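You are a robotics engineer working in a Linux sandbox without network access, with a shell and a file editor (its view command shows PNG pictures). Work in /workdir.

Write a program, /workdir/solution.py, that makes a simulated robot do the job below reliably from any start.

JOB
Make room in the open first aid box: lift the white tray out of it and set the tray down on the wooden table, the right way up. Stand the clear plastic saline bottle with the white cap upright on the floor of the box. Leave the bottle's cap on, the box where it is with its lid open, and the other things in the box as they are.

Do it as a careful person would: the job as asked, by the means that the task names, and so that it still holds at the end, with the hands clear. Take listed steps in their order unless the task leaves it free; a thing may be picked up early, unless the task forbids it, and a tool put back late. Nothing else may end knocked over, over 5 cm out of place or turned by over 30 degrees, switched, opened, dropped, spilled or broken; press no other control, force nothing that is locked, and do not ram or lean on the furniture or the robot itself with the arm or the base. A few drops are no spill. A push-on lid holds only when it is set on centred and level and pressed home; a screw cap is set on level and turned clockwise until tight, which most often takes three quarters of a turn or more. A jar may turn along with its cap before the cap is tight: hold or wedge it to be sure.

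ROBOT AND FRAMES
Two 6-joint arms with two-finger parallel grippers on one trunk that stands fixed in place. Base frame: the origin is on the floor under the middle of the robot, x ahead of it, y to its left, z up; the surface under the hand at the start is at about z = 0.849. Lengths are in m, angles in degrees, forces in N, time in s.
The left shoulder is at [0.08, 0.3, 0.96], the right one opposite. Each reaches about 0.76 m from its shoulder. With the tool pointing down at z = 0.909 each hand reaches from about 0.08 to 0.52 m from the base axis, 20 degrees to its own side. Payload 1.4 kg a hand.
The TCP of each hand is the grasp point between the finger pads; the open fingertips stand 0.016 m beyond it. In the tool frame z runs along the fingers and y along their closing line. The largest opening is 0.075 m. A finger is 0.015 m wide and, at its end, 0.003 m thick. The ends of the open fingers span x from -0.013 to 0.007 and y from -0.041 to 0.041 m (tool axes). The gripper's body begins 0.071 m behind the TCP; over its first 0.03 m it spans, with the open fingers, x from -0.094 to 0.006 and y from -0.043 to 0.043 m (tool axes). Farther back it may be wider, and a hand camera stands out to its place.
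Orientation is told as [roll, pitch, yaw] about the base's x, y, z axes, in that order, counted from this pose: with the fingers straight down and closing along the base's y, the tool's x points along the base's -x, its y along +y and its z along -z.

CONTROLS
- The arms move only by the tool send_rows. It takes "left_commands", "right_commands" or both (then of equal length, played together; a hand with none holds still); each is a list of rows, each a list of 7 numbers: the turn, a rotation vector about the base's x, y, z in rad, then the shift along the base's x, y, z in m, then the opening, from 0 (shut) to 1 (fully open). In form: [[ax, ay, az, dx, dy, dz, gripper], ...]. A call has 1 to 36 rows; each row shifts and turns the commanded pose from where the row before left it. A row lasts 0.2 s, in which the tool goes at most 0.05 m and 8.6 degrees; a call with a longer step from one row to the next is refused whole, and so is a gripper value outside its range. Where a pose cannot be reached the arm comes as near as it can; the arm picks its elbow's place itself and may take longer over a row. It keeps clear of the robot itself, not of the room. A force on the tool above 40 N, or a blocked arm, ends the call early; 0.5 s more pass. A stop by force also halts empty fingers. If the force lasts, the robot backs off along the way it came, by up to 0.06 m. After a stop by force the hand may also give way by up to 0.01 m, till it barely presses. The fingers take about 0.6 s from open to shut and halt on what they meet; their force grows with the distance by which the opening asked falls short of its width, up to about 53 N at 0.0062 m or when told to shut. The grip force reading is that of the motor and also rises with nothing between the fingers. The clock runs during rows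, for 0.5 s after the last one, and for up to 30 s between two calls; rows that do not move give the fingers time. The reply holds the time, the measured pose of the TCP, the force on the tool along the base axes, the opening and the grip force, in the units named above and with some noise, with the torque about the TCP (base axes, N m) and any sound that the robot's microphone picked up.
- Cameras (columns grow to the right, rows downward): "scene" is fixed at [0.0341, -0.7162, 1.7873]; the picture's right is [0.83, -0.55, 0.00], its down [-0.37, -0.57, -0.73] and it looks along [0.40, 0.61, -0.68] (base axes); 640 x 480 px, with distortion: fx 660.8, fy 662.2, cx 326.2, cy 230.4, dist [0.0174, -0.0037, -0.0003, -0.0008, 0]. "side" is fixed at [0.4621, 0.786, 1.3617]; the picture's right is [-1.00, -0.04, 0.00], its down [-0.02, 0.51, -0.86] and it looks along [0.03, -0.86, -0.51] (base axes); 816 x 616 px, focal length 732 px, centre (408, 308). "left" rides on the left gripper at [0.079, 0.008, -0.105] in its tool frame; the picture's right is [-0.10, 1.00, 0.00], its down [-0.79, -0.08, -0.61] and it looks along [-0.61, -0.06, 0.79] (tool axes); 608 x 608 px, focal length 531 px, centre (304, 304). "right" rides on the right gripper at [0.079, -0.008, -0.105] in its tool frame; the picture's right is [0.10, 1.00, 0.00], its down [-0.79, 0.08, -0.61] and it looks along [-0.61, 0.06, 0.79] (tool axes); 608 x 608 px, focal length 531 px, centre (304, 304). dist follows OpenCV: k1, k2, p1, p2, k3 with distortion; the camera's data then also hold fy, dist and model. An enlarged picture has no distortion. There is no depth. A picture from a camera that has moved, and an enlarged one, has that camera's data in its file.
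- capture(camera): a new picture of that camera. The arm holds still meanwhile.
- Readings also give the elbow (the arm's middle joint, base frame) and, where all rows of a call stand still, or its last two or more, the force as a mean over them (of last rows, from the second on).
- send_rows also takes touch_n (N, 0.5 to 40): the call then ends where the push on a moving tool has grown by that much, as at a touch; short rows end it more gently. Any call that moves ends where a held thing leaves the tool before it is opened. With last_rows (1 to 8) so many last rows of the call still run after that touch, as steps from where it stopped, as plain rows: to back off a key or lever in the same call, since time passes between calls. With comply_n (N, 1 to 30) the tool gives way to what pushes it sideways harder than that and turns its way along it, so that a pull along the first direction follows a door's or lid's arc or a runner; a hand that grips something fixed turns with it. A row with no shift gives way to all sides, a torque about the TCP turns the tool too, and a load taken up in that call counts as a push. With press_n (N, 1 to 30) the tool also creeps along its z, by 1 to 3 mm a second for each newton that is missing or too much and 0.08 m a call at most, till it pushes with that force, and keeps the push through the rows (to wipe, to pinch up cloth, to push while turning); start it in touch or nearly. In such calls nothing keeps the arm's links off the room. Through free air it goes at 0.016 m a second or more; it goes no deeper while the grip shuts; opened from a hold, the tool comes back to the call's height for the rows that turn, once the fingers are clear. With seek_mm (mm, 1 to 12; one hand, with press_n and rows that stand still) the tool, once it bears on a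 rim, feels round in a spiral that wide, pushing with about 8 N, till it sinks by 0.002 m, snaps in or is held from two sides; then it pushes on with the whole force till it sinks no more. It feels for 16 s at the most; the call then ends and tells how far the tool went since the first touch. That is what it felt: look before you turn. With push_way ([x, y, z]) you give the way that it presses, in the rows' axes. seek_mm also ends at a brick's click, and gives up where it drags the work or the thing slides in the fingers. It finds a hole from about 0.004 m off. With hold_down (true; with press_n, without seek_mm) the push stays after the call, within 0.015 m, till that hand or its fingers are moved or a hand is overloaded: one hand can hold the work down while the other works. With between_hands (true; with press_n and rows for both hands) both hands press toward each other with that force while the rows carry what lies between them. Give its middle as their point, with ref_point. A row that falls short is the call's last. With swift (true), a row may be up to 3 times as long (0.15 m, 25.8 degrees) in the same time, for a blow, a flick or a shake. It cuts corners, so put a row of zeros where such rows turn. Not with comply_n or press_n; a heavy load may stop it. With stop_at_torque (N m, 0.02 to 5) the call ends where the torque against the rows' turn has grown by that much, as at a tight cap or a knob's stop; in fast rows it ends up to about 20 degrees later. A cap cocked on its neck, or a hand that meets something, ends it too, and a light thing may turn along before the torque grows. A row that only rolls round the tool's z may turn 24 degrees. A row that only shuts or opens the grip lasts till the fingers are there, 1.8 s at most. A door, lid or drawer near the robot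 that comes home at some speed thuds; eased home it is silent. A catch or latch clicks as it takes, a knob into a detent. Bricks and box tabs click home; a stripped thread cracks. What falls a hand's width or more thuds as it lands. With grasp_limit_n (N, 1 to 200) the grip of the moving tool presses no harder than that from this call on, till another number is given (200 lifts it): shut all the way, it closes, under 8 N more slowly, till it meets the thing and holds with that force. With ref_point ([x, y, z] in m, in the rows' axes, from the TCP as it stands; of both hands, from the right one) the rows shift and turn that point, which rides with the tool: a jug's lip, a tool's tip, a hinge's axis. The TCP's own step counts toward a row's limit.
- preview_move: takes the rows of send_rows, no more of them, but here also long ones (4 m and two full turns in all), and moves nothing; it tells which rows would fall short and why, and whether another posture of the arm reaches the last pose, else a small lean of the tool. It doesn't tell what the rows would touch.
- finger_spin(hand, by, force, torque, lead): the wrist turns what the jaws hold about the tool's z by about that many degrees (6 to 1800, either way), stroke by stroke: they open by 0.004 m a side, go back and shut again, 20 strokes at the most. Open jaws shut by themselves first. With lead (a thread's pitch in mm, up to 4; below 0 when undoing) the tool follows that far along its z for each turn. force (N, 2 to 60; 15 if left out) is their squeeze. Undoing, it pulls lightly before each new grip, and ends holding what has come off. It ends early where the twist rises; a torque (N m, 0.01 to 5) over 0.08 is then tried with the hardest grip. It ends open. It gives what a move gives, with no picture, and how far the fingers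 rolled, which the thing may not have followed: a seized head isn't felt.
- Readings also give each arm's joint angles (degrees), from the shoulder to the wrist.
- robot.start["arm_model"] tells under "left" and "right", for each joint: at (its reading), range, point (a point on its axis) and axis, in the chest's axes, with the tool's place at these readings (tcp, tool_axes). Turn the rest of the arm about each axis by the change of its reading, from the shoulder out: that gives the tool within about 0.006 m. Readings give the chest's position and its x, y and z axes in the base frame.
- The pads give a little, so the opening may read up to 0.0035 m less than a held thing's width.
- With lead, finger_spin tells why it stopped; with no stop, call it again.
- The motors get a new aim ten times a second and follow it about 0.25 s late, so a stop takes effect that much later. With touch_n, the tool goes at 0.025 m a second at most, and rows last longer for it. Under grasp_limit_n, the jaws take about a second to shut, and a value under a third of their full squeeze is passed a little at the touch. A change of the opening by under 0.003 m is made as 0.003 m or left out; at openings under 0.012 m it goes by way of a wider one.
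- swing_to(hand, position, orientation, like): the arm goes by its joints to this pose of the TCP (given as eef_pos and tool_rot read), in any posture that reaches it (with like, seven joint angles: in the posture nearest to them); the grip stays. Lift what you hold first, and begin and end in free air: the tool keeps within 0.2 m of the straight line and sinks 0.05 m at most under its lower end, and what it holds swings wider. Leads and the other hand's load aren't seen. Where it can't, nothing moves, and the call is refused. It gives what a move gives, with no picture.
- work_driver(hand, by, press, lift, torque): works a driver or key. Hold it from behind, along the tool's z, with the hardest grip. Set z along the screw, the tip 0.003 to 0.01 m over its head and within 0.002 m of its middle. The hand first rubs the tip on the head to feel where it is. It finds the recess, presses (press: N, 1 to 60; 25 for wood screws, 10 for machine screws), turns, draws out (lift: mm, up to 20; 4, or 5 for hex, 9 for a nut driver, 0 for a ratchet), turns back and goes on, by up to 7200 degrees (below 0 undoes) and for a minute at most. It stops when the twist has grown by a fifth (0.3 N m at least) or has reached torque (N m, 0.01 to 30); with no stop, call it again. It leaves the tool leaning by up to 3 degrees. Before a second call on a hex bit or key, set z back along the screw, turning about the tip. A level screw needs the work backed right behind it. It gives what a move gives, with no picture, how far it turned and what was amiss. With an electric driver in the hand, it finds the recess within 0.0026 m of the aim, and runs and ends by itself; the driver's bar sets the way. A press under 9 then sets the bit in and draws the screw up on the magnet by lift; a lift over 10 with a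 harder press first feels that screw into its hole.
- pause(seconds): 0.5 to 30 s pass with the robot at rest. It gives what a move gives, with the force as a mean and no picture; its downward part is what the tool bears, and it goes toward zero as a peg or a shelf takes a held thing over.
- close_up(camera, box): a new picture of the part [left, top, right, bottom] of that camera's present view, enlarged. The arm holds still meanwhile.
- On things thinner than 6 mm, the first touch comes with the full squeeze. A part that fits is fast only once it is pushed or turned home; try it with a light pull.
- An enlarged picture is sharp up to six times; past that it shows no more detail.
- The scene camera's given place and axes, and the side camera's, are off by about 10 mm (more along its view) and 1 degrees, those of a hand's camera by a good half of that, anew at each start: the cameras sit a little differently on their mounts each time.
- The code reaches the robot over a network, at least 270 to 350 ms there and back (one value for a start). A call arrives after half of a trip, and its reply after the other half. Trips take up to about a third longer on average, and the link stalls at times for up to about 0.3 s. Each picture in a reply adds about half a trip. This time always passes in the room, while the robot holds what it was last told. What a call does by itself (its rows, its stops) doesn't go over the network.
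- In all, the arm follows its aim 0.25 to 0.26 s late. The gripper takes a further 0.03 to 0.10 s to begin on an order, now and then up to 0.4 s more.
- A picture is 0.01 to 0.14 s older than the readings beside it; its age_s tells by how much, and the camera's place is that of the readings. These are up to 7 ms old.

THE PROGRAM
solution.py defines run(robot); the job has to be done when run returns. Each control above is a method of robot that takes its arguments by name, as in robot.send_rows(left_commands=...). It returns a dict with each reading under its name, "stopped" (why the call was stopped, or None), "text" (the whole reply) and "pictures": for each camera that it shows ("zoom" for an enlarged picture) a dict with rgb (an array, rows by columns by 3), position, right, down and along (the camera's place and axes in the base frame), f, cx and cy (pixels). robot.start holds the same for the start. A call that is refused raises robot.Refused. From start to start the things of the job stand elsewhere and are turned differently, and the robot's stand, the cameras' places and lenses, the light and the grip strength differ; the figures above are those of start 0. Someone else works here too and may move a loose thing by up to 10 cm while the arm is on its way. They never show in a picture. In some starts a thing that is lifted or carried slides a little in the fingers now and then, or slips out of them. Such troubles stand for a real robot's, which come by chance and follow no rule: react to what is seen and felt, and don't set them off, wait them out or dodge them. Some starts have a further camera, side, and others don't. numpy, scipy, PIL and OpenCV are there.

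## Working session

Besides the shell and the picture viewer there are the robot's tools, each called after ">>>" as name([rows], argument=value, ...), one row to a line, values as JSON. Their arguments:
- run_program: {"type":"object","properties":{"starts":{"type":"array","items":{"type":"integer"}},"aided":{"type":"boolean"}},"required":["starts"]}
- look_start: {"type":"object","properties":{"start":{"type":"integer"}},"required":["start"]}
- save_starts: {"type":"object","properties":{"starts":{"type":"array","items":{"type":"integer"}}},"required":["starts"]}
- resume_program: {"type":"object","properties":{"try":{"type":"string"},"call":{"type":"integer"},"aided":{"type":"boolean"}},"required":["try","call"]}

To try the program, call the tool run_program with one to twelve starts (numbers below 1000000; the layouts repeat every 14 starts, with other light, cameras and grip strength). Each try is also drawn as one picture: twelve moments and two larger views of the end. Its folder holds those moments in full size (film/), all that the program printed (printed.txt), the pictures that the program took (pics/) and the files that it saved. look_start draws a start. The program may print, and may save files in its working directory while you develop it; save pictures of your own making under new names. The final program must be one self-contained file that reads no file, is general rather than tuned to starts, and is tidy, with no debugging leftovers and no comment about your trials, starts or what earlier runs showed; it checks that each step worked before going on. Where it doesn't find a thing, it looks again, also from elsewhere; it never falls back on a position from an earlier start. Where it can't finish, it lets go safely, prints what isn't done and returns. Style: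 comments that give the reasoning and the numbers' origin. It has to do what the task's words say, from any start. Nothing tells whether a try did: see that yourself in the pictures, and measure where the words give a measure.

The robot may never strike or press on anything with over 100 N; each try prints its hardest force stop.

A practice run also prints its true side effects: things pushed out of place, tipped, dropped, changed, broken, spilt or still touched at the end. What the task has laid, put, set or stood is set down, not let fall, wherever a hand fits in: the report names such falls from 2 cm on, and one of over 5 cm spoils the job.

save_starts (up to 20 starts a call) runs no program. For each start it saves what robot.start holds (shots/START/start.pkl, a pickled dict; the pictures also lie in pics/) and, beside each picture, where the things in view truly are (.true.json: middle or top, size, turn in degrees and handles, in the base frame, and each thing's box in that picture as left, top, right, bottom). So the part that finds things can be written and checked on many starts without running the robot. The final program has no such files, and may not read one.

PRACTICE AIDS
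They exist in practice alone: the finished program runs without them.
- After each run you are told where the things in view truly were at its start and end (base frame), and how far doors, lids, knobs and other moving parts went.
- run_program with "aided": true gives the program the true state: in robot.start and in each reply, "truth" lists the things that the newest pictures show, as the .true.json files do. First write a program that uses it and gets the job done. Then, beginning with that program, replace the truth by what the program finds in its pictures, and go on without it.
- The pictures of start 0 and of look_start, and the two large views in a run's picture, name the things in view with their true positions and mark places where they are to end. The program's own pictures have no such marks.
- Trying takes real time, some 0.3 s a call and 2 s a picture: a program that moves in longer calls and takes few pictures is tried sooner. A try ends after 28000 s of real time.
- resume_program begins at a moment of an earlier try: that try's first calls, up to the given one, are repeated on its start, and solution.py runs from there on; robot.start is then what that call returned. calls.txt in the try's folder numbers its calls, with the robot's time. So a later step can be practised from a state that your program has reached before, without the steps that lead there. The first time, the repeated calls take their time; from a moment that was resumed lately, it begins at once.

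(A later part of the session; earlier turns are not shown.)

```bash
cd /workdir/dev; cat src/30_picture.py src/40_arm.py
```

```text
# ----------------------------------------------------------------------------
# Pictures, and fitting a thing's edges to them.
# ----------------------------------------------------------------------------

class Picture:
    """A picture with its lens."""

    DIRECTIONS = 16  # edge directions told apart in the coarse search

    def __init__(self, camera, data):
        self.camera, self.rgb = camera, np.asarray(data["rgb"])
        self.focal = np.array([data["f"], data.get("fy", data["f"])])
        self.centre = np.array([data["cx"], data["cy"]]) - 0.5  # pixel centres
        self.distortion = data.get("dist")
        self.size = np.array(self.rgb.shape[1::-1])
        # Logarithms make contrast independent of exposure and colour cast; the
        # offset keeps the grain of dark areas from passing for edges.
        smooth = cv2.GaussianBlur(self.rgb.astype(np.float32), (0, 0), 0.7) + 15
        red, green, blue = np.log(smooth).transpose(2, 0, 1)
        yellow = cv2.GaussianBlur((red + green) / 2 - blue, (0, 0), 0.7)
        planes = np.dstack([np.log(smooth.mean(2)), 0.7 * yellow])
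        self.slopes = np.dstack([cv2.Sobel(planes, -1, 1, 0, scale=1 / 8),
                                 cv2.Sobel(planes, -1, 0, 1, scale=1 / 8)])

    def halved(self):
        """The same view with half the pixels each way."""
        (f, fy), (cx, cy) = self.focal / 2, (self.centre + 0.5) / 2
        rgb = cv2.resize(self.rgb, None, fx=0.5, fy=0.5, interpolation=cv2.INTER_AREA)
        return Picture(self.camera, dict(rgb=rgb, f=f, fy=fy, cx=cx, cy=cy, dist=self.distortion))

    def project(self, points):
        """Pixels of points given in the camera's frame."""
        depth = np.maximum(points[..., 2], 0.005)
        x, y = points[..., 0] / depth, points[..., 1] / depth
        if self.distortion is not None:
            k1, k2, p1, p2, k3 = self.distortion
            r2 = np.minimum(x * x + y * y, 1.0)  # the polynomial holds in view only
            radial = 1 + r2 * (k1 + r2 * (k2 + r2 * k3)) + 2 * (p1 * y + p2 * x)
            x, y = x * radial + p2 * r2, y * radial + p1 * r2
        return np.stack([x, y], -1) * self.focal + self.centre

    def contains(self, pixels):
        return np.all((pixels > 2) & (pixels < self.size - 3), axis=-1)

    def outline(self, frame, edges):
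        """Pixels of edge points, and the normals that point to their left."""
        pixels = self.project(carry(frame, edges[:, :3]))
        along = self.project(carry(frame, edges[:, :3] + 1e-4 * edges[:, 3:6])) - pixels
        along /= norm(along, axis=1, keepdims=True) + 1e-12
        return pixels, along[:, ::-1] * [1, -1]

    @staticmethod
    def edge_strength(slopes, nx, ny, signed):
        """0 to 1: how clearly the slopes show an edge with this normal."""
        across = slopes[..., :2] * nx + slopes[..., 2:] * ny
        along = slopes[..., :2] * ny - slopes[..., 2:] * nx
        # Slope along the edge counts against it, which silences grain and clutter.
        brighter = across[..., 0] - 1.5 * np.abs(along[..., 0])
        different = (np.hypot(across[..., 0], across[..., 1])
                     - 1.5 * np.hypot(along[..., 0], along[..., 1]))
        slope = np.maximum(np.where(signed, brighter, different), 0)
        return slope / (slope + 0.03)  # white on white has about 3 % a pixel

    def profiles(self, pixels, normals, edges, offsets):
        """Edge strength at the offsets along each point's normal."""
        places = pixels[:, None] + offsets[:, None] * normals[:, None]
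        slopes = cv2.remap(self.slopes, places.astype(np.float32), None, cv2.INTER_LINEAR)
        return self.edge_strength(slopes, normals[:, None, :1], normals[:, None, 1:],
                                  edges[:, 6:] > 0)

    @cached_property
    def coarse_maps(self):
        """Edge strength by kind and direction, widened to forgive about 3 pixels."""
        maps = np.zeros((2, self.DIRECTIONS, *self.rgb.shape[:2]), np.uint8)
        for signed, k in product((0, 1), range(self.DIRECTIONS)):
            angle = 2 * np.pi * k / self.DIRECTIONS
            strength = self.edge_strength(self.slopes, float(np.cos(angle)),
                                          float(np.sin(angle)), signed)
            wide = cv2.dilate(cv2.GaussianBlur(strength, (0, 0), 1), np.ones((5, 5)))
            maps[signed, k, 1:-1, 1:-1] = 255 * cv2.GaussianBlur(wide, (0, 0), 2)[1:-1, 1:-1]
        return maps

    def coarse_scores(self, frame, edges, moves):
        """Rough match of the edges at a pose, for each set of small point shifts."""
        normals = self.outline(frame, edges)[1]
        direction = np.rint(heading(normals.T) * self.DIRECTIONS / 360).astype(int)
        pixels = self.project(carry(frame, edges[:, :3]) + moves)
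        pixels = np.clip(np.rint(pixels), 0, self.size - 1).astype(int)
        return self.coarse_maps[edges[:, 6].astype(int), direction,
                                pixels[..., 1], pixels[..., 0]].mean(1) / 255

    def pull(self, frame, edges, reach):
        """Normal equations of the twist that draws the edges onto those within reach."""
        pixels, normals = self.outline(frame, edges)
        offsets = np.linspace(-1, 1, 8 * int(reach) + 9) * (2.5 * reach + 1.5)
        weights = (self.profiles(pixels, normals, edges, offsets) ** 2
                   * np.exp(-0.5 * (offsets / reach) ** 2))
        total = weights.sum(1)
        wanted = weights @ offsets / (total + 1e-9)
        slide = np.stack([((self.project(carry(frame @ twist(d), edges[:, :3])) - pixels)
                           * normals).sum(1) for d in np.eye(6) * 1e-5]) / 1e-5
        # Neighbouring points err together, so each counts as good to 2 pixels only.
        weighted = slide * total / (total + 0.3) / 2.0 ** 2
        return weighted @ slide.T, weighted @ wanted

    def match(self, frame, edges):
        """How much more edge the picture has on these edges than a few pixels beside them."""
        pixels, normals = self.outline(frame, edges)
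        offsets = np.add.outer([0, -11, -8, -5, 5, 8, 11], [-0.8, 0, 0.8])
        strength = self.profiles(pixels, normals, edges, offsets.ravel())
        strength = strength.reshape(-1, *offsets.shape).max(2).mean(0)
        return strength[0] - strength[1:].mean()

    def colours(self, points):
        """Mean colour round each point of the camera's frame."""
        pixels = np.clip(np.rint(self.project(points)), 0, self.size - 1).astype(int)
        smooth = cv2.GaussianBlur(self.rgb.astype(np.float32), (0, 0), 1.2)
        return smooth[pixels[:, 1], pixels[:, 0]] + 1


# ----------------------------------------------------------------------------
# An arm's kinematics and bulk.
# ----------------------------------------------------------------------------

@cache
def hand_balls(gap_mm):
    """Balls that cover the hand, in the tool's frame."""
    parts = [balls_along([(-44, 0, -85), (-44, 0, -200)], 31, 25),  # wrist
             balls_along([(-90, 0, -166), (-110, 0, -166)], 42, 25),  # its motor
             balls_along([(-15, 0, -118), (85, 0, -118)], 12, 15),  # camera rod
             balls_along([(95, -8, -117), (95, 8, -117)], 19, 20),  # camera
             balls_along([(-8, -45, -72), (-8, 45, -72), (-80, 45, -72), (-80, -45, -72),
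                          (-8, -45, -72)], 17, 20)]  # slide
    for side in (1, -1):
        ribs = np.array([(3, 19, -55), (3, 4, -12), (3, 1, 13), (-7, 1, 13), (-32, 3, -18),
                         (-88, 8, -50), (-88, 19, -55), (3, 19, -55)])
        parts.append(balls_along((ribs + (0, gap_mm / 2, 0)) * (1, side, 1), 4, 12))
    return np.vstack(parts)


class Arm:
    JOINTS = [0, 1, 3, 4, 5, 6]  # the third of the seven readings is no joint
    # From arm_model: where the last two axes cross (tool frame), that point's
    # distance from the wrist's pitch axis, the upper arm, and the cranked forearm.
    WRIST, WRIST_DROP, UPPER, FORE = (-0.044, 0, -0.1663), 0.074, 0.264, (0.245, 0.06)

    def __init__(self, hand, start):
        model = start["arm_model"][hand]
        chest = np.array(start["chest position"])
        self.hand, self.side = hand, 1 if hand == "left" else -1
        self.home, self.limits, self.points, self.axes = (
            np.array(model[key], float)[self.JOINTS] for key in ("at", "range", "point", "axis"))
        self.points += chest
        self.limits[2, 0] = 28  # the elbow is straight at 14, and weak near there
        self.limits[4] = 25, 155  # farther out the wrist's axes line up
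        self.home_tool = pose(Rotation.from_matrix(np.transpose(model["tool_axes"])).as_matrix(),
                              chest + model["tcp"])
        self.base = np.r_[self.points[0, :2], self.points[1, 2]]

    def read_joints(self, reading):
        return np.array(reading[f"{self.hand}_joint angles"])[self.JOINTS]

    def read_gap(self, reading):
        return reading[f"{self.hand}_finger_gap"]

    def links(self, joints):
        """How each link has moved from its home pose."""
        moves = [np.eye(4)]
        for point, axis, angle in zip(self.points, self.axes, np.radians(joints - self.home)):
            about = rotation(axis * angle)
            moves.append(moves[-1] @ pose(about, point - about @ point))
        return moves[1:]

    def tool(self, joints):
        return self.links(joints)[-1] @ self.home_tool

    def joints(self, tool, spare=0.0):
        """The elbow-up posture for a tool pose, spare degrees within the limits, or None."""
        wrist = carry(tool, self.WRIST) - self.base
        swing = heading(wrist)
        axes = turn("z", -swing) @ tool[:3, :3]
        lean = heading((-axes[2, 2], axes[0, 2]))
        sideways = np.degrees(np.arcsin(np.clip(axes[1, 2], -1, 1)))
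        roll = heading(((turn("y", -lean) @ turn("x", sideways)).T @ axes @ TOOL_DOWN)[:, 0])
        shoulder = norm(self.points[1, :2] - self.points[0, :2])
        out = np.hypot(*wrist[:2]) - shoulder - self.WRIST_DROP * np.sin(np.radians(lean))
        up = wrist[2] + self.WRIST_DROP * np.cos(np.radians(lean))
        fore = np.hypot(*self.FORE)
        cosine = (out ** 2 + up ** 2 - self.UPPER ** 2 - fore ** 2) / (2 * self.UPPER * fore)
        if abs(cosine) > 1:
            return None
        bend = np.arccos(cosine)
        lift = heading((up, out)) - heading((self.UPPER + fore * cosine, fore * np.sin(bend)))
        elbow = np.degrees(bend) + heading(self.FORE)
        joints = np.array([-self.side * swing, lift, elbow, 180 - lean - lift - elbow,
                           90 + self.side * sideways, self.side * roll])
        return joints if self.slack(joints) >= spare else None

    def slack(self, joints):
        """Degrees to the nearest joint limit."""
        return min(np.min(joints - self.limits[:, 0]), np.min(self.limits[:, 1] - joints))

    def balls(self, joints, gap):
        """Balls that cover the hand, the forearm and the upper arm's outer half."""
        links = self.links(joints)
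        bones = [carry(links[k], self.points[k]) for k in (1, 2, 3)]
        centres = np.vstack([np.linspace(a, b, 7) for a, b in zip(bones, bones[1:])])[3:]
        return np.vstack([carry_balls(links[-1] @ self.home_tool, hand_balls(round(gap / MM))),
                          np.c_[centres, np.full(len(centres), 0.048)]])
```

```bash
cd /workdir/dev; cat src/50_world.py
```

```text
# ----------------------------------------------------------------------------
# What is where: one Kalman filter over the things, the cameras and the joints.
# ----------------------------------------------------------------------------

HANDS = ("left", "right")
TABLE_Z = 0.849  # about, says the task; the stand's height varies by a centimetre or so


def other_hand(hand):
    return HANDS[hand == "left"]


def on_top_spread(degrees, metres):
    """Uncertainty of a thing that stands on something level: it slides and turns only."""
    return spread((0.1, 0.1, degrees), np.array([metres, metres, 0.3 * MM]))


class World:
    """Frames hang from parents, and each has six error terms in the filter's state.

    The box is rigid and stands level, so each sight of it tells where the camera
    truly is. That calibrates the cameras' mounts and the joints' offsets, and with
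    them where the fingers truly are.
    """

    # Degrees: a joint's lasting offset, and its play and sag, which change with the
    # posture. Together they make the 2 to 6 degrees that the task names.
    OFFSET = np.array([0.5, 0.6, 0.6, 2.0, 2.0, 2.0])
    PLAY = np.array([0.15, 0.15, 0.15, 0.3, 0.4, 0.4])
    SIGHT_NOISE = spread(0.15, 0.5 * MM)  # what the shapes themselves are off by
    # The least match that counts as seeing a thing, beyond that of its surroundings.
    SEEN = 0.22
    FOUND = 0.27  # a search tries many places, so its best has to match better

    def __init__(self, start):
        self.arms = {hand: Arm(hand, start) for hand in HANDS}
        self.reading = start
        self.slots, self.links = {}, {}
        self.state, self.covariance = np.zeros(0), np.zeros((0, 0))
        self.put("table", None, pose(at=UP * TABLE_Z), spread(0, UP * 0.012))
        for hand in HANDS:
            self.believe(hand, np.diag(self.OFFSET ** 2))
            self.believe(f"{hand} play", np.diag(self.PLAY ** 2))
        for camera, data in start["pictures"].items():
            axes = Rotation.from_matrix(np.c_[data["right"], data["down"], data["along"]])
            # The task gives 1 degree and 10 mm, more along the view; half that on a hand.
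            doubt = spread(1.0, np.array([8, 8, 16]) * MM) / (4 if camera in HANDS else 1)
            self.put(f"{camera} camera", camera if camera in HANDS else None,
                     pose(axes.as_matrix(), data["position"]), doubt)

    # -- the filter

    def believe(self, name, covariance):
        """Start six error terms afresh."""
        if name not in self.slots:
            self.slots[name] = slice(len(self.state), len(self.state) + 6)
            self.state, self.covariance = np.pad(self.state, (0, 6)), np.pad(self.covariance, (0, 6))
        slot = self.slots[name]
        self.state[slot] = self.covariance[slot] = self.covariance[:, slot] = 0
        self.covariance[slot, slot] = covariance

    def put(self, name, parent, frame, covariance):
        """Hang a frame, given in the base frame, from a parent."""
        self.links[name] = parent, inv(self.frame(parent)) @ frame
        self.believe(name, covariance)

    def take(self, hand, name):
        """From now on the thing goes with the hand."""
        self.put(name, hand, self.frame(name), 0)
        self.believe(name, self.leeway(name) / 4)

    def release(self, name, parent):
        """From now on the thing stands level on the table, or on the box's floor."""
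        local = inv(self.frame(parent)) @ self.frame(name)
        level = pose(turn("z", heading(local[:, 0])), (*local[:2, 3], BOX_FLOOR * (parent == "box")))
        self.put(name, parent, self.frame(parent) @ level, on_top_spread(2, 3 * MM))

    def leeway(self, name):
        """How far a thing may have been nudged, or slid in the fingers, since last seen."""
        parent = self.links[name][0]
        if (name, parent) == ("tray", "box"):  # it can only slide along the ledge
            return spread(0.2, np.array([0.4, 5, 0.3]) * MM)
        if parent not in HANDS:
            return on_top_spread(2, 5 * MM)
        lever = np.eye(6)  # it swings about the TCP, not about its own origin
        lever[3:, :3] = np.cross(inv(self.grip(name))[:3, 3], np.eye(3)).T
        return lever @ spread(4, 3 * MM) @ lever.T

    def forget(self, name):
        self.links.pop(name, None)

    def things(self):
        return [name for name in SHAPES if name in self.links]

    def load(self, hand):
        """The name of what the hand holds, or None."""
        return next((name for name in self.things() if self.links[name][0] == hand), None)

    def grip(self, name):
        """A held thing's pose in the tool's frame."""
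        return inv(self.frame(self.links[name][0])) @ self.frame(name)

    def joint_errors(self, hand, state=None):
        state = self.state if state is None else state
        return state[self.slots[hand]] + state[self.slots[f"{hand} play"]]

    def joints(self, hand, state=None):
        """The true joint angles."""
        return self.arms[hand].read_joints(self.reading) + self.joint_errors(hand, state)

    def frame(self, name, state=None):
        """The true pose of a hand, a camera or a thing."""
        state = self.state if state is None else state
        if name is None:
            return np.eye(4)
        if name in HANDS:
            return self.arms[name].tool(self.joints(name, state))
        parent, nominal = self.links[name]
        return self.frame(parent, state) @ nominal @ twist(state[self.slots[name]])

    def follow(self, reading):
        """Take new readings. What is known of the play fades as the arm moves on."""
        for hand, arm in self.arms.items():
            kept = np.exp(-norm(arm.read_joints(reading) - arm.read_joints(self.reading)) / 80)
            slot = self.slots[f"{hand} play"]
            self.state[slot] *= kept
            self.covariance[slot] *= kept
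            self.covariance[:, slot] *= kept
            self.covariance[slot, slot] += (1 - kept ** 2) * np.diag(self.PLAY ** 2)
        self.reading = reading

    def predict(self, picture, name):
        """A frame as the camera should see it, and how that depends on the state."""
        def seen(state):
            return inv(self.frame(f"{picture.camera} camera", state)) @ self.frame(name, state)

        expected = seen(self.state)
        changes = inv(expected) @ np.array([seen(self.state + d)
                                            for d in np.eye(len(self.state)) * 1e-5])
        return expected, np.c_[rotation_vector(changes[:, :3, :3]), changes[:, :3, 3]].T / 1e-5

    def learn(self, name, slopes, information, evidence, leeway):
        """Update the state from a fit. If only a move of the thing explains it, allow that."""
        def solve(prior):
            found = np.linalg.solve(inv(prior) + information, evidence)
            return found, found @ evidence  # the latter is the drop in chi squared

        prior = slopes @ self.covariance @ slopes.T + self.SIGHT_NOISE
        if solve(prior + leeway)[1] - solve(prior)[1] > 25:  # five standard deviations
            self.covariance[self.slots[name], self.slots[name]] += leeway
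            prior = slopes @ self.covariance @ slopes.T + self.SIGHT_NOISE
        gain = self.covariance @ slopes.T @ inv(prior)
        self.state += gain @ solve(prior)[0]
        self.covariance -= gain @ (prior - inv(inv(prior) + information)) @ gain.T
        self.covariance = (self.covariance + self.covariance.T) / 2

    # -- what hides what

    def arm_balls(self, hand):
        arm = self.arms[hand]
        return arm.balls(self.joints(hand), arm.read_gap(self.reading))

    def hand_mask(self, picture):
        """The pixels of a hand camera's picture that show the hand itself."""
        hand = picture.camera
        tool = inv(self.frame(f"{hand} camera")) @ self.frame(hand)
        finger = np.vstack([[(6, 26, -70), (6, 23, -50)], FINGER, [(-90, 5, -62)]]) * MM
        finger += (0, self.arms[hand].read_gap(self.reading) / 2, 0)
        slide = np.array([(6, -90, -62), (6, 90, -62), (6, 90, -110), (6, -90, -110)]) * MM
        mask = np.zeros(picture.rgb.shape[:2], np.uint8)
        for corners in (finger, finger * (1, -1, 1), slide):
            cv2.fillPoly(mask, [np.rint(picture.project(carry(tool, corners))).astype(np.int32)], 1)
        return cv2.dilate(mask, np.ones((11, 11))) > 0

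    def in_sight(self, picture, points, but=None):
        """Which points (base frame) lie in the picture, hidden by no arm and no other thing."""
        camera = self.frame(f"{picture.camera} camera")
        local = carry(inv(camera), points)
        pixels = picture.project(local)
        shown = picture.contains(pixels) & (local[:, 2] > 0.03)
        if picture.camera in HANDS:
            columns, rows = np.rint(pixels[shown]).astype(int).T
            shown[shown] = ~self.hand_mask(picture)[rows, columns]
        lengths = norm(points - camera[:3, 3], axis=1, keepdims=True)
        rays = (points - camera[:3, 3]) / lengths
        for hand in set(HANDS) - {picture.camera}:
            balls = self.arm_balls(hand)
            centres = balls[:, :3] - camera[:3, 3]
            along = rays[shown] @ centres.T
            near = (centres ** 2).sum(1) - along ** 2 < (balls[:, 3] + 4 * MM) ** 2
            shown[shown] = ~np.any(near & (along > 0) & (along < lengths[shown]), axis=1)
        for name in set(self.things()) - {but}:
            # Walk up each line of sight, in steps finer than the box's wall is thick.
            walk = points[shown, None] - rays[shown, None] * np.arange(0.004, 0.22, 0.005)[:, None]
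            depth = SHAPES[name].distance(carry(inv(self.frame(name)), walk))
            shown[shown] = np.all(depth > -0.5 * MM, axis=1)
        return shown

    # -- seeing things

    def fit(self, picture, edges_at, expected, doubt, tries=5):
        """Match edges to a picture near an expected pose.

        Returns the match's quality, and its information matrix and vector for the twist
        from the expected pose; None if too little of the thing is in sight.
        """
        edges = edges_at(expected)
        if len(edges) < 30:
            return None
        # Poses drawn from the uncertainty are scored roughly; the best are refined.
        draws = np.random.default_rng(0).normal(size=(4000, 6)) @ np.linalg.cholesky(doubt).T
        draws *= np.linspace(0.2, 1.5, len(draws))[:, None]
        some = edges[::len(edges) // 150 + 1]
        moves = (Rotation.from_rotvec(draws[:, :3]).as_matrix() - np.eye(3)) @ some[:, :3].T
        moves = (moves.transpose(0, 2, 1) + draws[:, None, 3:]) @ expected[:3, :3].T
        order = np.argsort(-picture.coarse_scores(expected, some, moves))
        stiffness, fits = inv(doubt), []
        for first in [np.zeros(6), *draws[order[:tries]]]:
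            frame = expected @ twist(first)
            for reaches in ((6, 5, 4, 4, 3, 3, 3), (2, 2, 2, 1.5, 1.5, 1.5, 1, 1, 1)):
                shown = edges_at(frame)
                if len(shown) < max(20, len(edges) // 2):
                    break
                for reach in reaches:
                    information, pull = picture.pull(frame, shown, reach)
                    so_far = untwist(inv(expected) @ frame)
                    frame = frame @ twist(np.linalg.solve(information + stiffness,
                                                          pull - stiffness @ so_far))
            else:
                # A pose far out in the uncertainty has to match a little better.
                quality = picture.match(frame, shown) - 0.001 * so_far @ stiffness @ so_far
                fits.append((quality, information, information @ so_far + pull))
        return max(fits, key=lambda fit: fit[0], default=None)

    def fit_thing(self, picture, name, expected, doubt, tries=5):
        camera = self.frame(f"{picture.camera} camera")

        def edges_at(frame):
            edges = SHAPES[name].edges(inv(frame)[:3, 3])
            return edges[self.in_sight(picture, carry(camera @ frame, edges[:, :3]), name)]

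        return self.fit(picture, edges_at, expected, doubt, tries)

    def sight(self, picture, name):
        """Look for a thing where it should be, give or take its leeway, and learn from it.

        True if it is seen, False if it isn't there, None if the picture can't tell.
        """
        expected, slopes = self.predict(picture, name)
        leeway = self.leeway(name)
        doubt = slopes @ self.covariance @ slopes.T + self.SIGHT_NOISE + leeway
        fit = self.fit_thing(picture, name, expected, doubt)
        if fit is None:
            return None
        if fit[0] >= self.SEEN:
            self.learn(name, slopes, *fit[1:], leeway)
        return fit[0] >= self.SEEN

    def sight_fingers(self, picture):
        """The fingers in a hand's own picture tell how its camera sits on the hand."""
        hand = picture.camera
        edges = finger_edges(self.arms[hand].read_gap(self.reading))
        expected, slopes = self.predict(picture, hand)
        fit = self.fit(picture,
                       lambda frame: edges[picture.contains(picture.outline(frame, edges)[0])],
                       expected, slopes @ self.covariance @ slopes.T + self.SIGHT_NOISE)
        if fit is None or fit[0] < 0.5:  # black fingers stand out far better than white things
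            return False
        self.learn(hand, slopes, *fit[1:], leeway=0)
        return True

    def guesses(self, picture, name, attitudes, low, high):
        """Where on a part of the table a thing may be, in one of these attitudes."""
        shape, tile, pitch = SHAPES[name], 0.08, 0.005
        camera, table = self.frame(f"{picture.camera} camera"), self.frame("table")
        ticks = np.arange(-tile / 2, tile / 2, pitch)
        shifts = np.array([(x, y, 0) for x, y in product(ticks, ticks)])
        moves, found = (shifts @ camera[:3, :3])[:, None], []
        tiles = (np.arange(a + tile / 2, b + tile / 2, tile) for a, b in zip(low, high))
        for x, y in product(*tiles):
            best = (0, None)
            for attitude in attitudes:
                place = table @ shifted(attitude, (x, y, 0))
                frame = inv(camera) @ place
                if picture.contains(picture.project(carry(frame, shape.MIDDLE) + moves)).any():
                    edges = shape.edges(inv(frame)[:3, 3])
                    scores = picture.coarse_scores(frame, edges[::len(edges) // 130 + 1], moves)
                    if scores.max() > best[0]:
                        best = scores.max(), shifted(place, shifts[scores.argmax()])
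            if best[0]:
                found.append(best)
        return [place for _, place in sorted(found, key=lambda guess: -guess[0])[:12]]

    def adopt(self, picture, name, parent, guesses):
        """Put a thing at the guess that fits best, if that one fits well."""
        def quality(guess):
            self.put(name, parent, guess, 0)
            expected, slopes = self.predict(picture, name)
            edges = SHAPES[name].edges(inv(expected)[:3, 3])
            # A mostly hidden outline would match the rim of whatever hides it.
            if (self.in_sight(picture, carry(guess, edges[:, :3]), name).mean() < 0.5
                    or not self.colourless(picture, name)):
                return 0
            doubt = slopes @ self.covariance @ slopes.T + self.SIGHT_NOISE + self.leeway(name)
            return (self.fit_thing(picture, name, expected, doubt, 2) or [0])[0]

        qualities = [quality(guess) for guess in guesses]
        if max(qualities, default=0) >= self.FOUND:
            self.put(name, parent, guesses[np.argmax(qualities)], 9 * self.leeway(name))
            if self.sight(picture, name):
                return True
        self.forget(name)
        return False

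    def colourless(self, picture, name):
        """The saline bottle is clear above its label; a brown one or bare wood is not."""
        if name != "bottle":
            return True
        frame = inv(self.frame(f"{picture.camera} camera")) @ self.frame(name)
        red, _, blue = picture.colours(carry(frame, np.linspace(0.08, 0.115, 8)[:, None] * UP)).T
        return np.median(red / blue) < 1.3
```

```bash
cd /workdir/dev; cat src/60_space.py src/70_body.py
```

```text
# ----------------------------------------------------------------------------
# Where there is room, and ways for the arms through it.
# ----------------------------------------------------------------------------

class Trouble(Exception):
    """A step did not work out; the message says how."""


def tints(colours):
    """Brightness, yellowness and redness as logarithms: shade changes the first only."""
    red, green, blue = np.log(colours).T
    return np.c_[np.log(colours.mean(1)), (red + green) / 2 - blue, red - green]


class Surface:
    """The cells of a level surface that have been seen bare."""

    def __init__(self, low, high, z, cell):
        self.low, self.cell = np.array(low), cell
        grid = np.meshgrid(*(np.arange(a, b, cell) for a, b in zip(low, high)), z, indexing="ij")
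        self.points = np.stack(grid, -1).reshape(-1, 3)
        self.bare = np.zeros(grid[0].shape[:2], bool)
        self.mark()

    def patches(self, cells):
        """The cells as a map, without specks and hairlines."""
        return ndimage.binary_opening(cells.reshape(self.bare.shape), np.ones((3, 3)))

    def mark(self, bare=False, covered=False):
        self.bare = (self.bare | bare) & np.logical_not(covered)
        bare = np.pad(self.bare, 1)
        depth = ndimage.distance_transform_edt(bare) - ndimage.distance_transform_edt(~bare)
        self.room = (depth[1:-1, 1:-1] - 0.5) * self.cell

    def room_at(self, points):
        """Distance to the nearest cell that isn't known to be bare."""
        cells = (points[..., :2] - self.low) / self.cell
        return ndimage.map_coordinates(self.room, np.moveaxis(cells, -1, 0), order=1,
                                       mode="nearest")


class Space:
    MARGIN = 0.025   # kept clear on the way: the arm strays up to a centimetre from its aim
    CLUTTER = 0.035  # height granted to whatever lies where the table wasn't seen bare
    LOW, HIGH = (0.22, -0.56), (0.86, 0.56)  # the part of the room that the work needs

    def __init__(self, world):
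        self.world = world
        self.table = Surface(self.LOW, self.HIGH, 0, 5 * MM)
        self.floor = Surface((-0.064, -0.118), (0.064, 0.118), BOX_FLOOR, 2 * MM)
        self.wood = {}  # what each fixed camera saw as wood last time

    def map_table(self, picture, camera):
        """Mark the table's cells that show wood."""
        local = carry(inv(camera) @ self.world.frame("table"), self.table.points)
        # The table's front edge is wood too, and seems to lie beyond the top. Unlike the
        # top, it doesn't also show behind a point 3 cm lower.
        layers = [local, local - 0.03 * UP @ camera[:3, :3]]
        shown = np.all([picture.contains(picture.project(points)) for points in layers], axis=0)
        top, below = (tints(picture.colours(points)) for points in layers)
        yellow = shown & (top[:, 1] > 0.25)  # wood has about 0.5, white and grey things 0
        if yellow.sum() < 200:
            return
        usual = np.median(top[yellow], axis=0)
        wood = np.all([(tint[:, 0] > usual[0] - 1.1) & (tint[:, 1] > 0.55 * usual[1])
                       & (np.abs(tint[:, 2] - usual[2]) < 0.14) for tint in (top, below)], axis=0)
        covered = False
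        if picture.camera in self.wood:
            gone = self.wood[picture.camera] & (top[:, 1] < 0.3 * usual[1])
            gone[gone] = self.world.in_sight(picture, carry(camera, local[gone]))
            covered = self.table.patches(gone)
        if picture.camera not in HANDS:
            self.wood[picture.camera] = wood & shown
        self.table.mark(self.table.patches(wood & shown), covered)

    def map_floor(self, picture):
        """Mark the cells of the box's floor that show white."""
        box = inv(self.world.frame(f"{picture.camera} camera")) @ self.world.frame("box")
        white = np.median(tints(picture.colours(carry(box, Box.LEDGE[:, :3]))), axis=0)
        local = carry(box, self.floor.points)
        tint = tints(picture.colours(local)) - white
        bare = (picture.contains(picture.project(local)) & (ring_width(self.floor.points) < 0.062)
                & (tint[:, 0] > -0.7) & (norm(tint[:, 1:], axis=1) < 0.12))
        self.floor.mark(self.floor.patches(bare))

    def distance(self, points, but=()):
        """From the table, what lies on it, and the known things except those named."""
        local = carry(inv(self.world.frame("table")), points)
        distances = [local[..., 2], self.HIGH[1] + self.MARGIN - np.abs(points[..., 1]),
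                     np.hypot(np.maximum(self.table.room_at(local), 0),
                              np.maximum(local[..., 2] - self.CLUTTER, 0))]
        return np.minimum(np.min(distances, axis=0), self.things_distance(points, but))

    def things_distance(self, points, but=()):
        distances = [np.ones(points.shape[:-1])]
        for name in set(self.world.things()) - set(but):
            local = carry(inv(self.world.frame(name)), points)
            distances.append(SHAPES[name].distance(local))
            if name == "box":
                distances.append(Box.fittings_distance(local))
        return np.min(distances, axis=0)

    def clearance(self, hand, path, gap=None, but=()):
        """The least room round an arm and its load over some postures.

        The things named in but count neither as obstacles nor as a load.
        """
        world, arm = self.world, self.world.arms[hand]
        gap = arm.read_gap(world.reading) if gap is None else gap
        balls = [arm.balls(joints, gap) for joints in path]
        load = world.load(hand)
        if load and load not in but:
            balls += [carry_balls(arm.tool(joints) @ world.grip(load), LOAD_BALLS[load])
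                      for joints in path]
        balls = np.vstack(balls)
        other = world.arm_balls(other_hand(hand))
        distances = np.minimum(self.distance(balls[:, :3], (*but, load)),
                               (cdist(balls[:, :3], other[:, :3]) - other[:, 3]).min(1))
        return np.min(distances - balls[:, 3])

    def route(self, hand, goal):
        """Postures to pass on the way to a goal: directly, or over what stands between."""
        arm, start = self.world.arms[hand], self.world.joints(hand)

        def raised(joints):
            # Shoulder back and elbow up; the wrist undoes that, so a load stays level.
            for lift, bend in product((0, -10, -22, -38), (0, -12, 12, 28)):
                via = joints + (0, lift, bend, -lift - bend, 0, 0)
                if lift or bend <= 0:
                    yield np.clip(via, *arm.limits.T) if lift or bend else joints

        @cache
        def passable(a, b, margin):
            steps = int(np.abs(np.subtract(a, b)).max() / 2.5) + 2
            return self.clearance(hand, np.linspace(a, b, steps)) >= margin

        # Near an end that is itself tight, it is enough not to get any tighter.
        first, last = (min(self.MARGIN, self.clearance(hand, [end]) - 2 * MM)
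                       for end in (start, goal))
        routes = [[start, a, b, goal] for a, b in product(raised(start), raised(goal))]
        for route in sorted(routes, key=lambda route: norm(np.diff(route, axis=0), axis=1).sum()):
            middle = min(first if route[1] is start else self.MARGIN,
                         last if route[2] is goal else self.MARGIN, self.MARGIN)
            if all(passable(tuple(a), tuple(b), margin) for a, b, margin
                   in zip(route, route[1:], (first, max(middle, 0.7 * self.MARGIN), last))):
                return route
        raise Trouble(f"the {hand} arm has no free way")

    def viewpoint(self, hand, target, distance, eye=UP):
        """A posture whose camera sees the target, as nearly as it can from that side."""
        arm = self.world.arms[hand]
        mount = inv(self.world.frame(f"{hand} camera")) @ self.world.frame(hand)
        # The fingers fill the picture's lower half, so the target goes 13 degrees higher.
        mount = pose(turn("x", -13)) @ mount
        postures = []
        for slope, bearing, roll in product(range(0, 61, 6), range(-90, 91, 15),
                                            range(-90, 91, 15)):
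            axes = turn("z", bearing) @ turn("y", -slope) @ TOOL_DOWN @ turn("z", 90 + roll)
            joints = arm.joints(pose(axes, target - distance * axes[:, 2]) @ mount, spare=3)
            if joints is not None:
                awkward = norm(joints[4:] - (90, 0)) / 600
                postures.append((norm(axes[:, 2] + eye / norm(eye)) + awkward, joints))
        for _, joints in sorted(postures, key=lambda posture: posture[0]):
            if self.clearance(hand, [joints]) > self.MARGIN + 0.01:
                return joints
        return None


# ----------------------------------------------------------------------------
# Moving and taking pictures.
# ----------------------------------------------------------------------------

class Body:
    PARK = np.array([0.0, -50, 120, 55, 90, 0])  # folded back, high and off the table
    # Degrees by which each joint trails its aim because of friction, as the readings show.
    FRICTION = np.array([0.25, 0.5, 0.5, 0.45, 0.3, 0.25])

    def __init__(self, robot, world, space):
        self.robot, self.world, self.space = robot, world, space
        # Rows count from the commanded pose, so that is kept here, as joint angles.
        self.aim = {hand: arm.read_joints(robot.start) for hand, arm in world.arms.items()}
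        # What the aim is ahead of the joints: for friction, and for weight and the rest.
        self.drag, self.sag = ({hand: np.zeros(6) for hand in HANDS} for _ in range(2))
        self.gap = {hand: FULL_GAP for hand in HANDS}
        self.fixed_cameras = sorted(set(robot.start["pictures"]) - set(HANDS))

    def play(self, hand, aims, **options):
        """Send one row for each aim."""
        arm = self.world.arms[hand]
        poses = [arm.tool(aim) for aim in (self.aim[hand], *aims)]
        rows = [[*step_between(a, b).tolist(), float(self.gap[hand] / FULL_GAP)]
                for a, b in zip(poses, poses[1:])]
        for first in range(0, len(rows), 36):
            reply = self.robot.send_rows(**{f"{hand}_commands": rows[first:first + 36]}, **options)
            self.world.follow(reply)
            if reply["stopped"]:
                self.aim[hand] = arm.read_joints(reply)
                self.sag[hand] = self.drag[hand] = np.zeros(6)
                raise Trouble(reply["stopped"])
        self.aim[hand] = aims[-1]

    def trace(self, hand, postures, pace, touching=False):
        """Pass through true postures, easing in and out, at about pace metres a row."""
        arm, errors = self.world.arms[hand], self.world.joint_errors(hand)
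        path = np.vstack([np.linspace(a, b, int(np.abs(a - b).max()) + 2)
                          for a, b in zip(postures, postures[1:])])
        poses = [arm.tool(joints) for joints in path]
        steps = np.array([step_between(a, b) for a, b in zip(poses, poses[1:])])
        # A row may go 0.05 m or 0.15 rad, so a radian counts as a third of a metre.
        run = np.r_[0, np.cumsum(np.maximum(norm(steps[:, :3], axis=1) / 3,
                                            norm(steps[:, 3:], axis=1)) + 1e-9)]
        times = np.linspace(0, 1, int(run[-1] / pace) + 3)
        eased = run[-1] * times ** 2 * (3 - 2 * times)
        path = np.stack([np.interp(eased, run, angles) for angles in path.T], 1) - errors
        aims = []
        for before, joints in zip(path, path[1:]):
            self.drag[hand] = np.clip(self.drag[hand] + 0.7 * (joints - before),
                                      -self.FRICTION, self.FRICTION)
            aims.append(joints + self.drag[hand] + self.sag[hand])
        self.play(hand, aims + aims[-1:])
        if not touching:
            self.sag[hand] = self.sag[hand] + path[-1] - arm.read_joints(self.world.reading)

    def straight(self, hand, tool, pace, touching=False):
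        """Take the tool toward a true pose in a straight line. Returns the step that is left."""
        start = self.world.frame(hand)
        step = step_between(start, tool)
        self.trace(hand, [self.posture(hand, stepped(start, step * part))
                          for part in np.linspace(0, 1, 9)], pace, touching)
        return step_between(self.world.frame(hand), tool)

    def posture(self, hand, tool):
        joints = self.world.arms[hand].joints(tool, spare=-3)
        if joints is None:
            raise Trouble(f"the {hand} arm can't reach")
        return joints

    def move(self, hand, tool, within=0.015, pace=0.008):
        """A straight move, repeated till friction leaves the tool within that distance."""
        sag, rest = self.sag[hand], step_between(self.world.frame(hand), tool)
        for _ in range(4):
            if norm(rest[3:]) + 0.1 * norm(rest[:3]) < within:  # a load is about 0.1 m long
                return
            asked, rest = rest[3:], self.straight(hand, tool, pace)
            # Friction and a load account for a centimetre or so, and yield to a second try.
            if norm(rest[3:]) > 0.022 or norm(asked - rest[3:]) < 0.4 * (norm(asked) - 0.007):
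                self.sag[hand] = sag
                raise Trouble(f"something is in the {hand} hand's way")

    def travel(self, hand, joints):
        self.trace(hand, self.space.route(hand, joints), 0.016 if self.world.load(hand) else 0.028)

    def park(self, hand):
        if norm(self.world.joints(hand) - self.PARK) > 8:
            self.travel(hand, self.PARK)

    def withdraw(self, hand):
        """Leave the start pose unseen: straight up, higher than the things, then back."""
        start = self.world.frame(hand)
        yaw = heading(start[:3, 1]) - 90
        for height, lean in ((0.07, 0), (0.19, 20)):  # that high, the wrist has to lean
            self.move(hand, pose(tool_axes(yaw, lean), (*start[:2, 3], TABLE_Z + height)), pace=0.02)
        self.trace(hand, [self.world.joints(hand), self.PARK], 0.028)

    def fingers(self, hand, gap, **options):
        """Open or shut the fingers, and wait for them. Returns the gap that they reach."""
        self.gap[hand] = gap
        self.play(hand, [self.aim[hand]] * 4, **options)
        return self.world.arms[hand].read_gap(self.world.reading)

    def picture(self, camera, of=None):
        """A camera's picture, enlarged round a thing if one is named and in view."""
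        if of and camera not in HANDS:
            lens = self.robot.start["pictures"][camera]
            middle = carry(inv(self.world.frame(f"{camera} camera")) @ self.world.frame(of),
                           SHAPES[of].MIDDLE)
            size = np.array(np.shape(lens["rgb"])[1::-1])
            centre = lens["f"] * middle[:2] / middle[2] + (lens["cx"], lens["cy"])
            # Threefold at most: beyond that, rounded white edges blur over too many pixels.
            half = size / 2 * np.clip(2 * lens["f"] * (SHAPES[of].SIZE + 0.03) / middle[2] / size[1],
                                      1 / 3, 1)
            centre = np.clip(centre, half, size - half)
            if half[0] < 0.45 * size[0]:
                box = np.r_[centre - half, centre + half].astype(int).tolist()
                reply = self.robot.close_up(camera=camera, box=box)
                return Picture(camera, reply["pictures"]["zoom"])
        return Picture(camera, self.robot.capture(camera=camera)["pictures"][camera])
```

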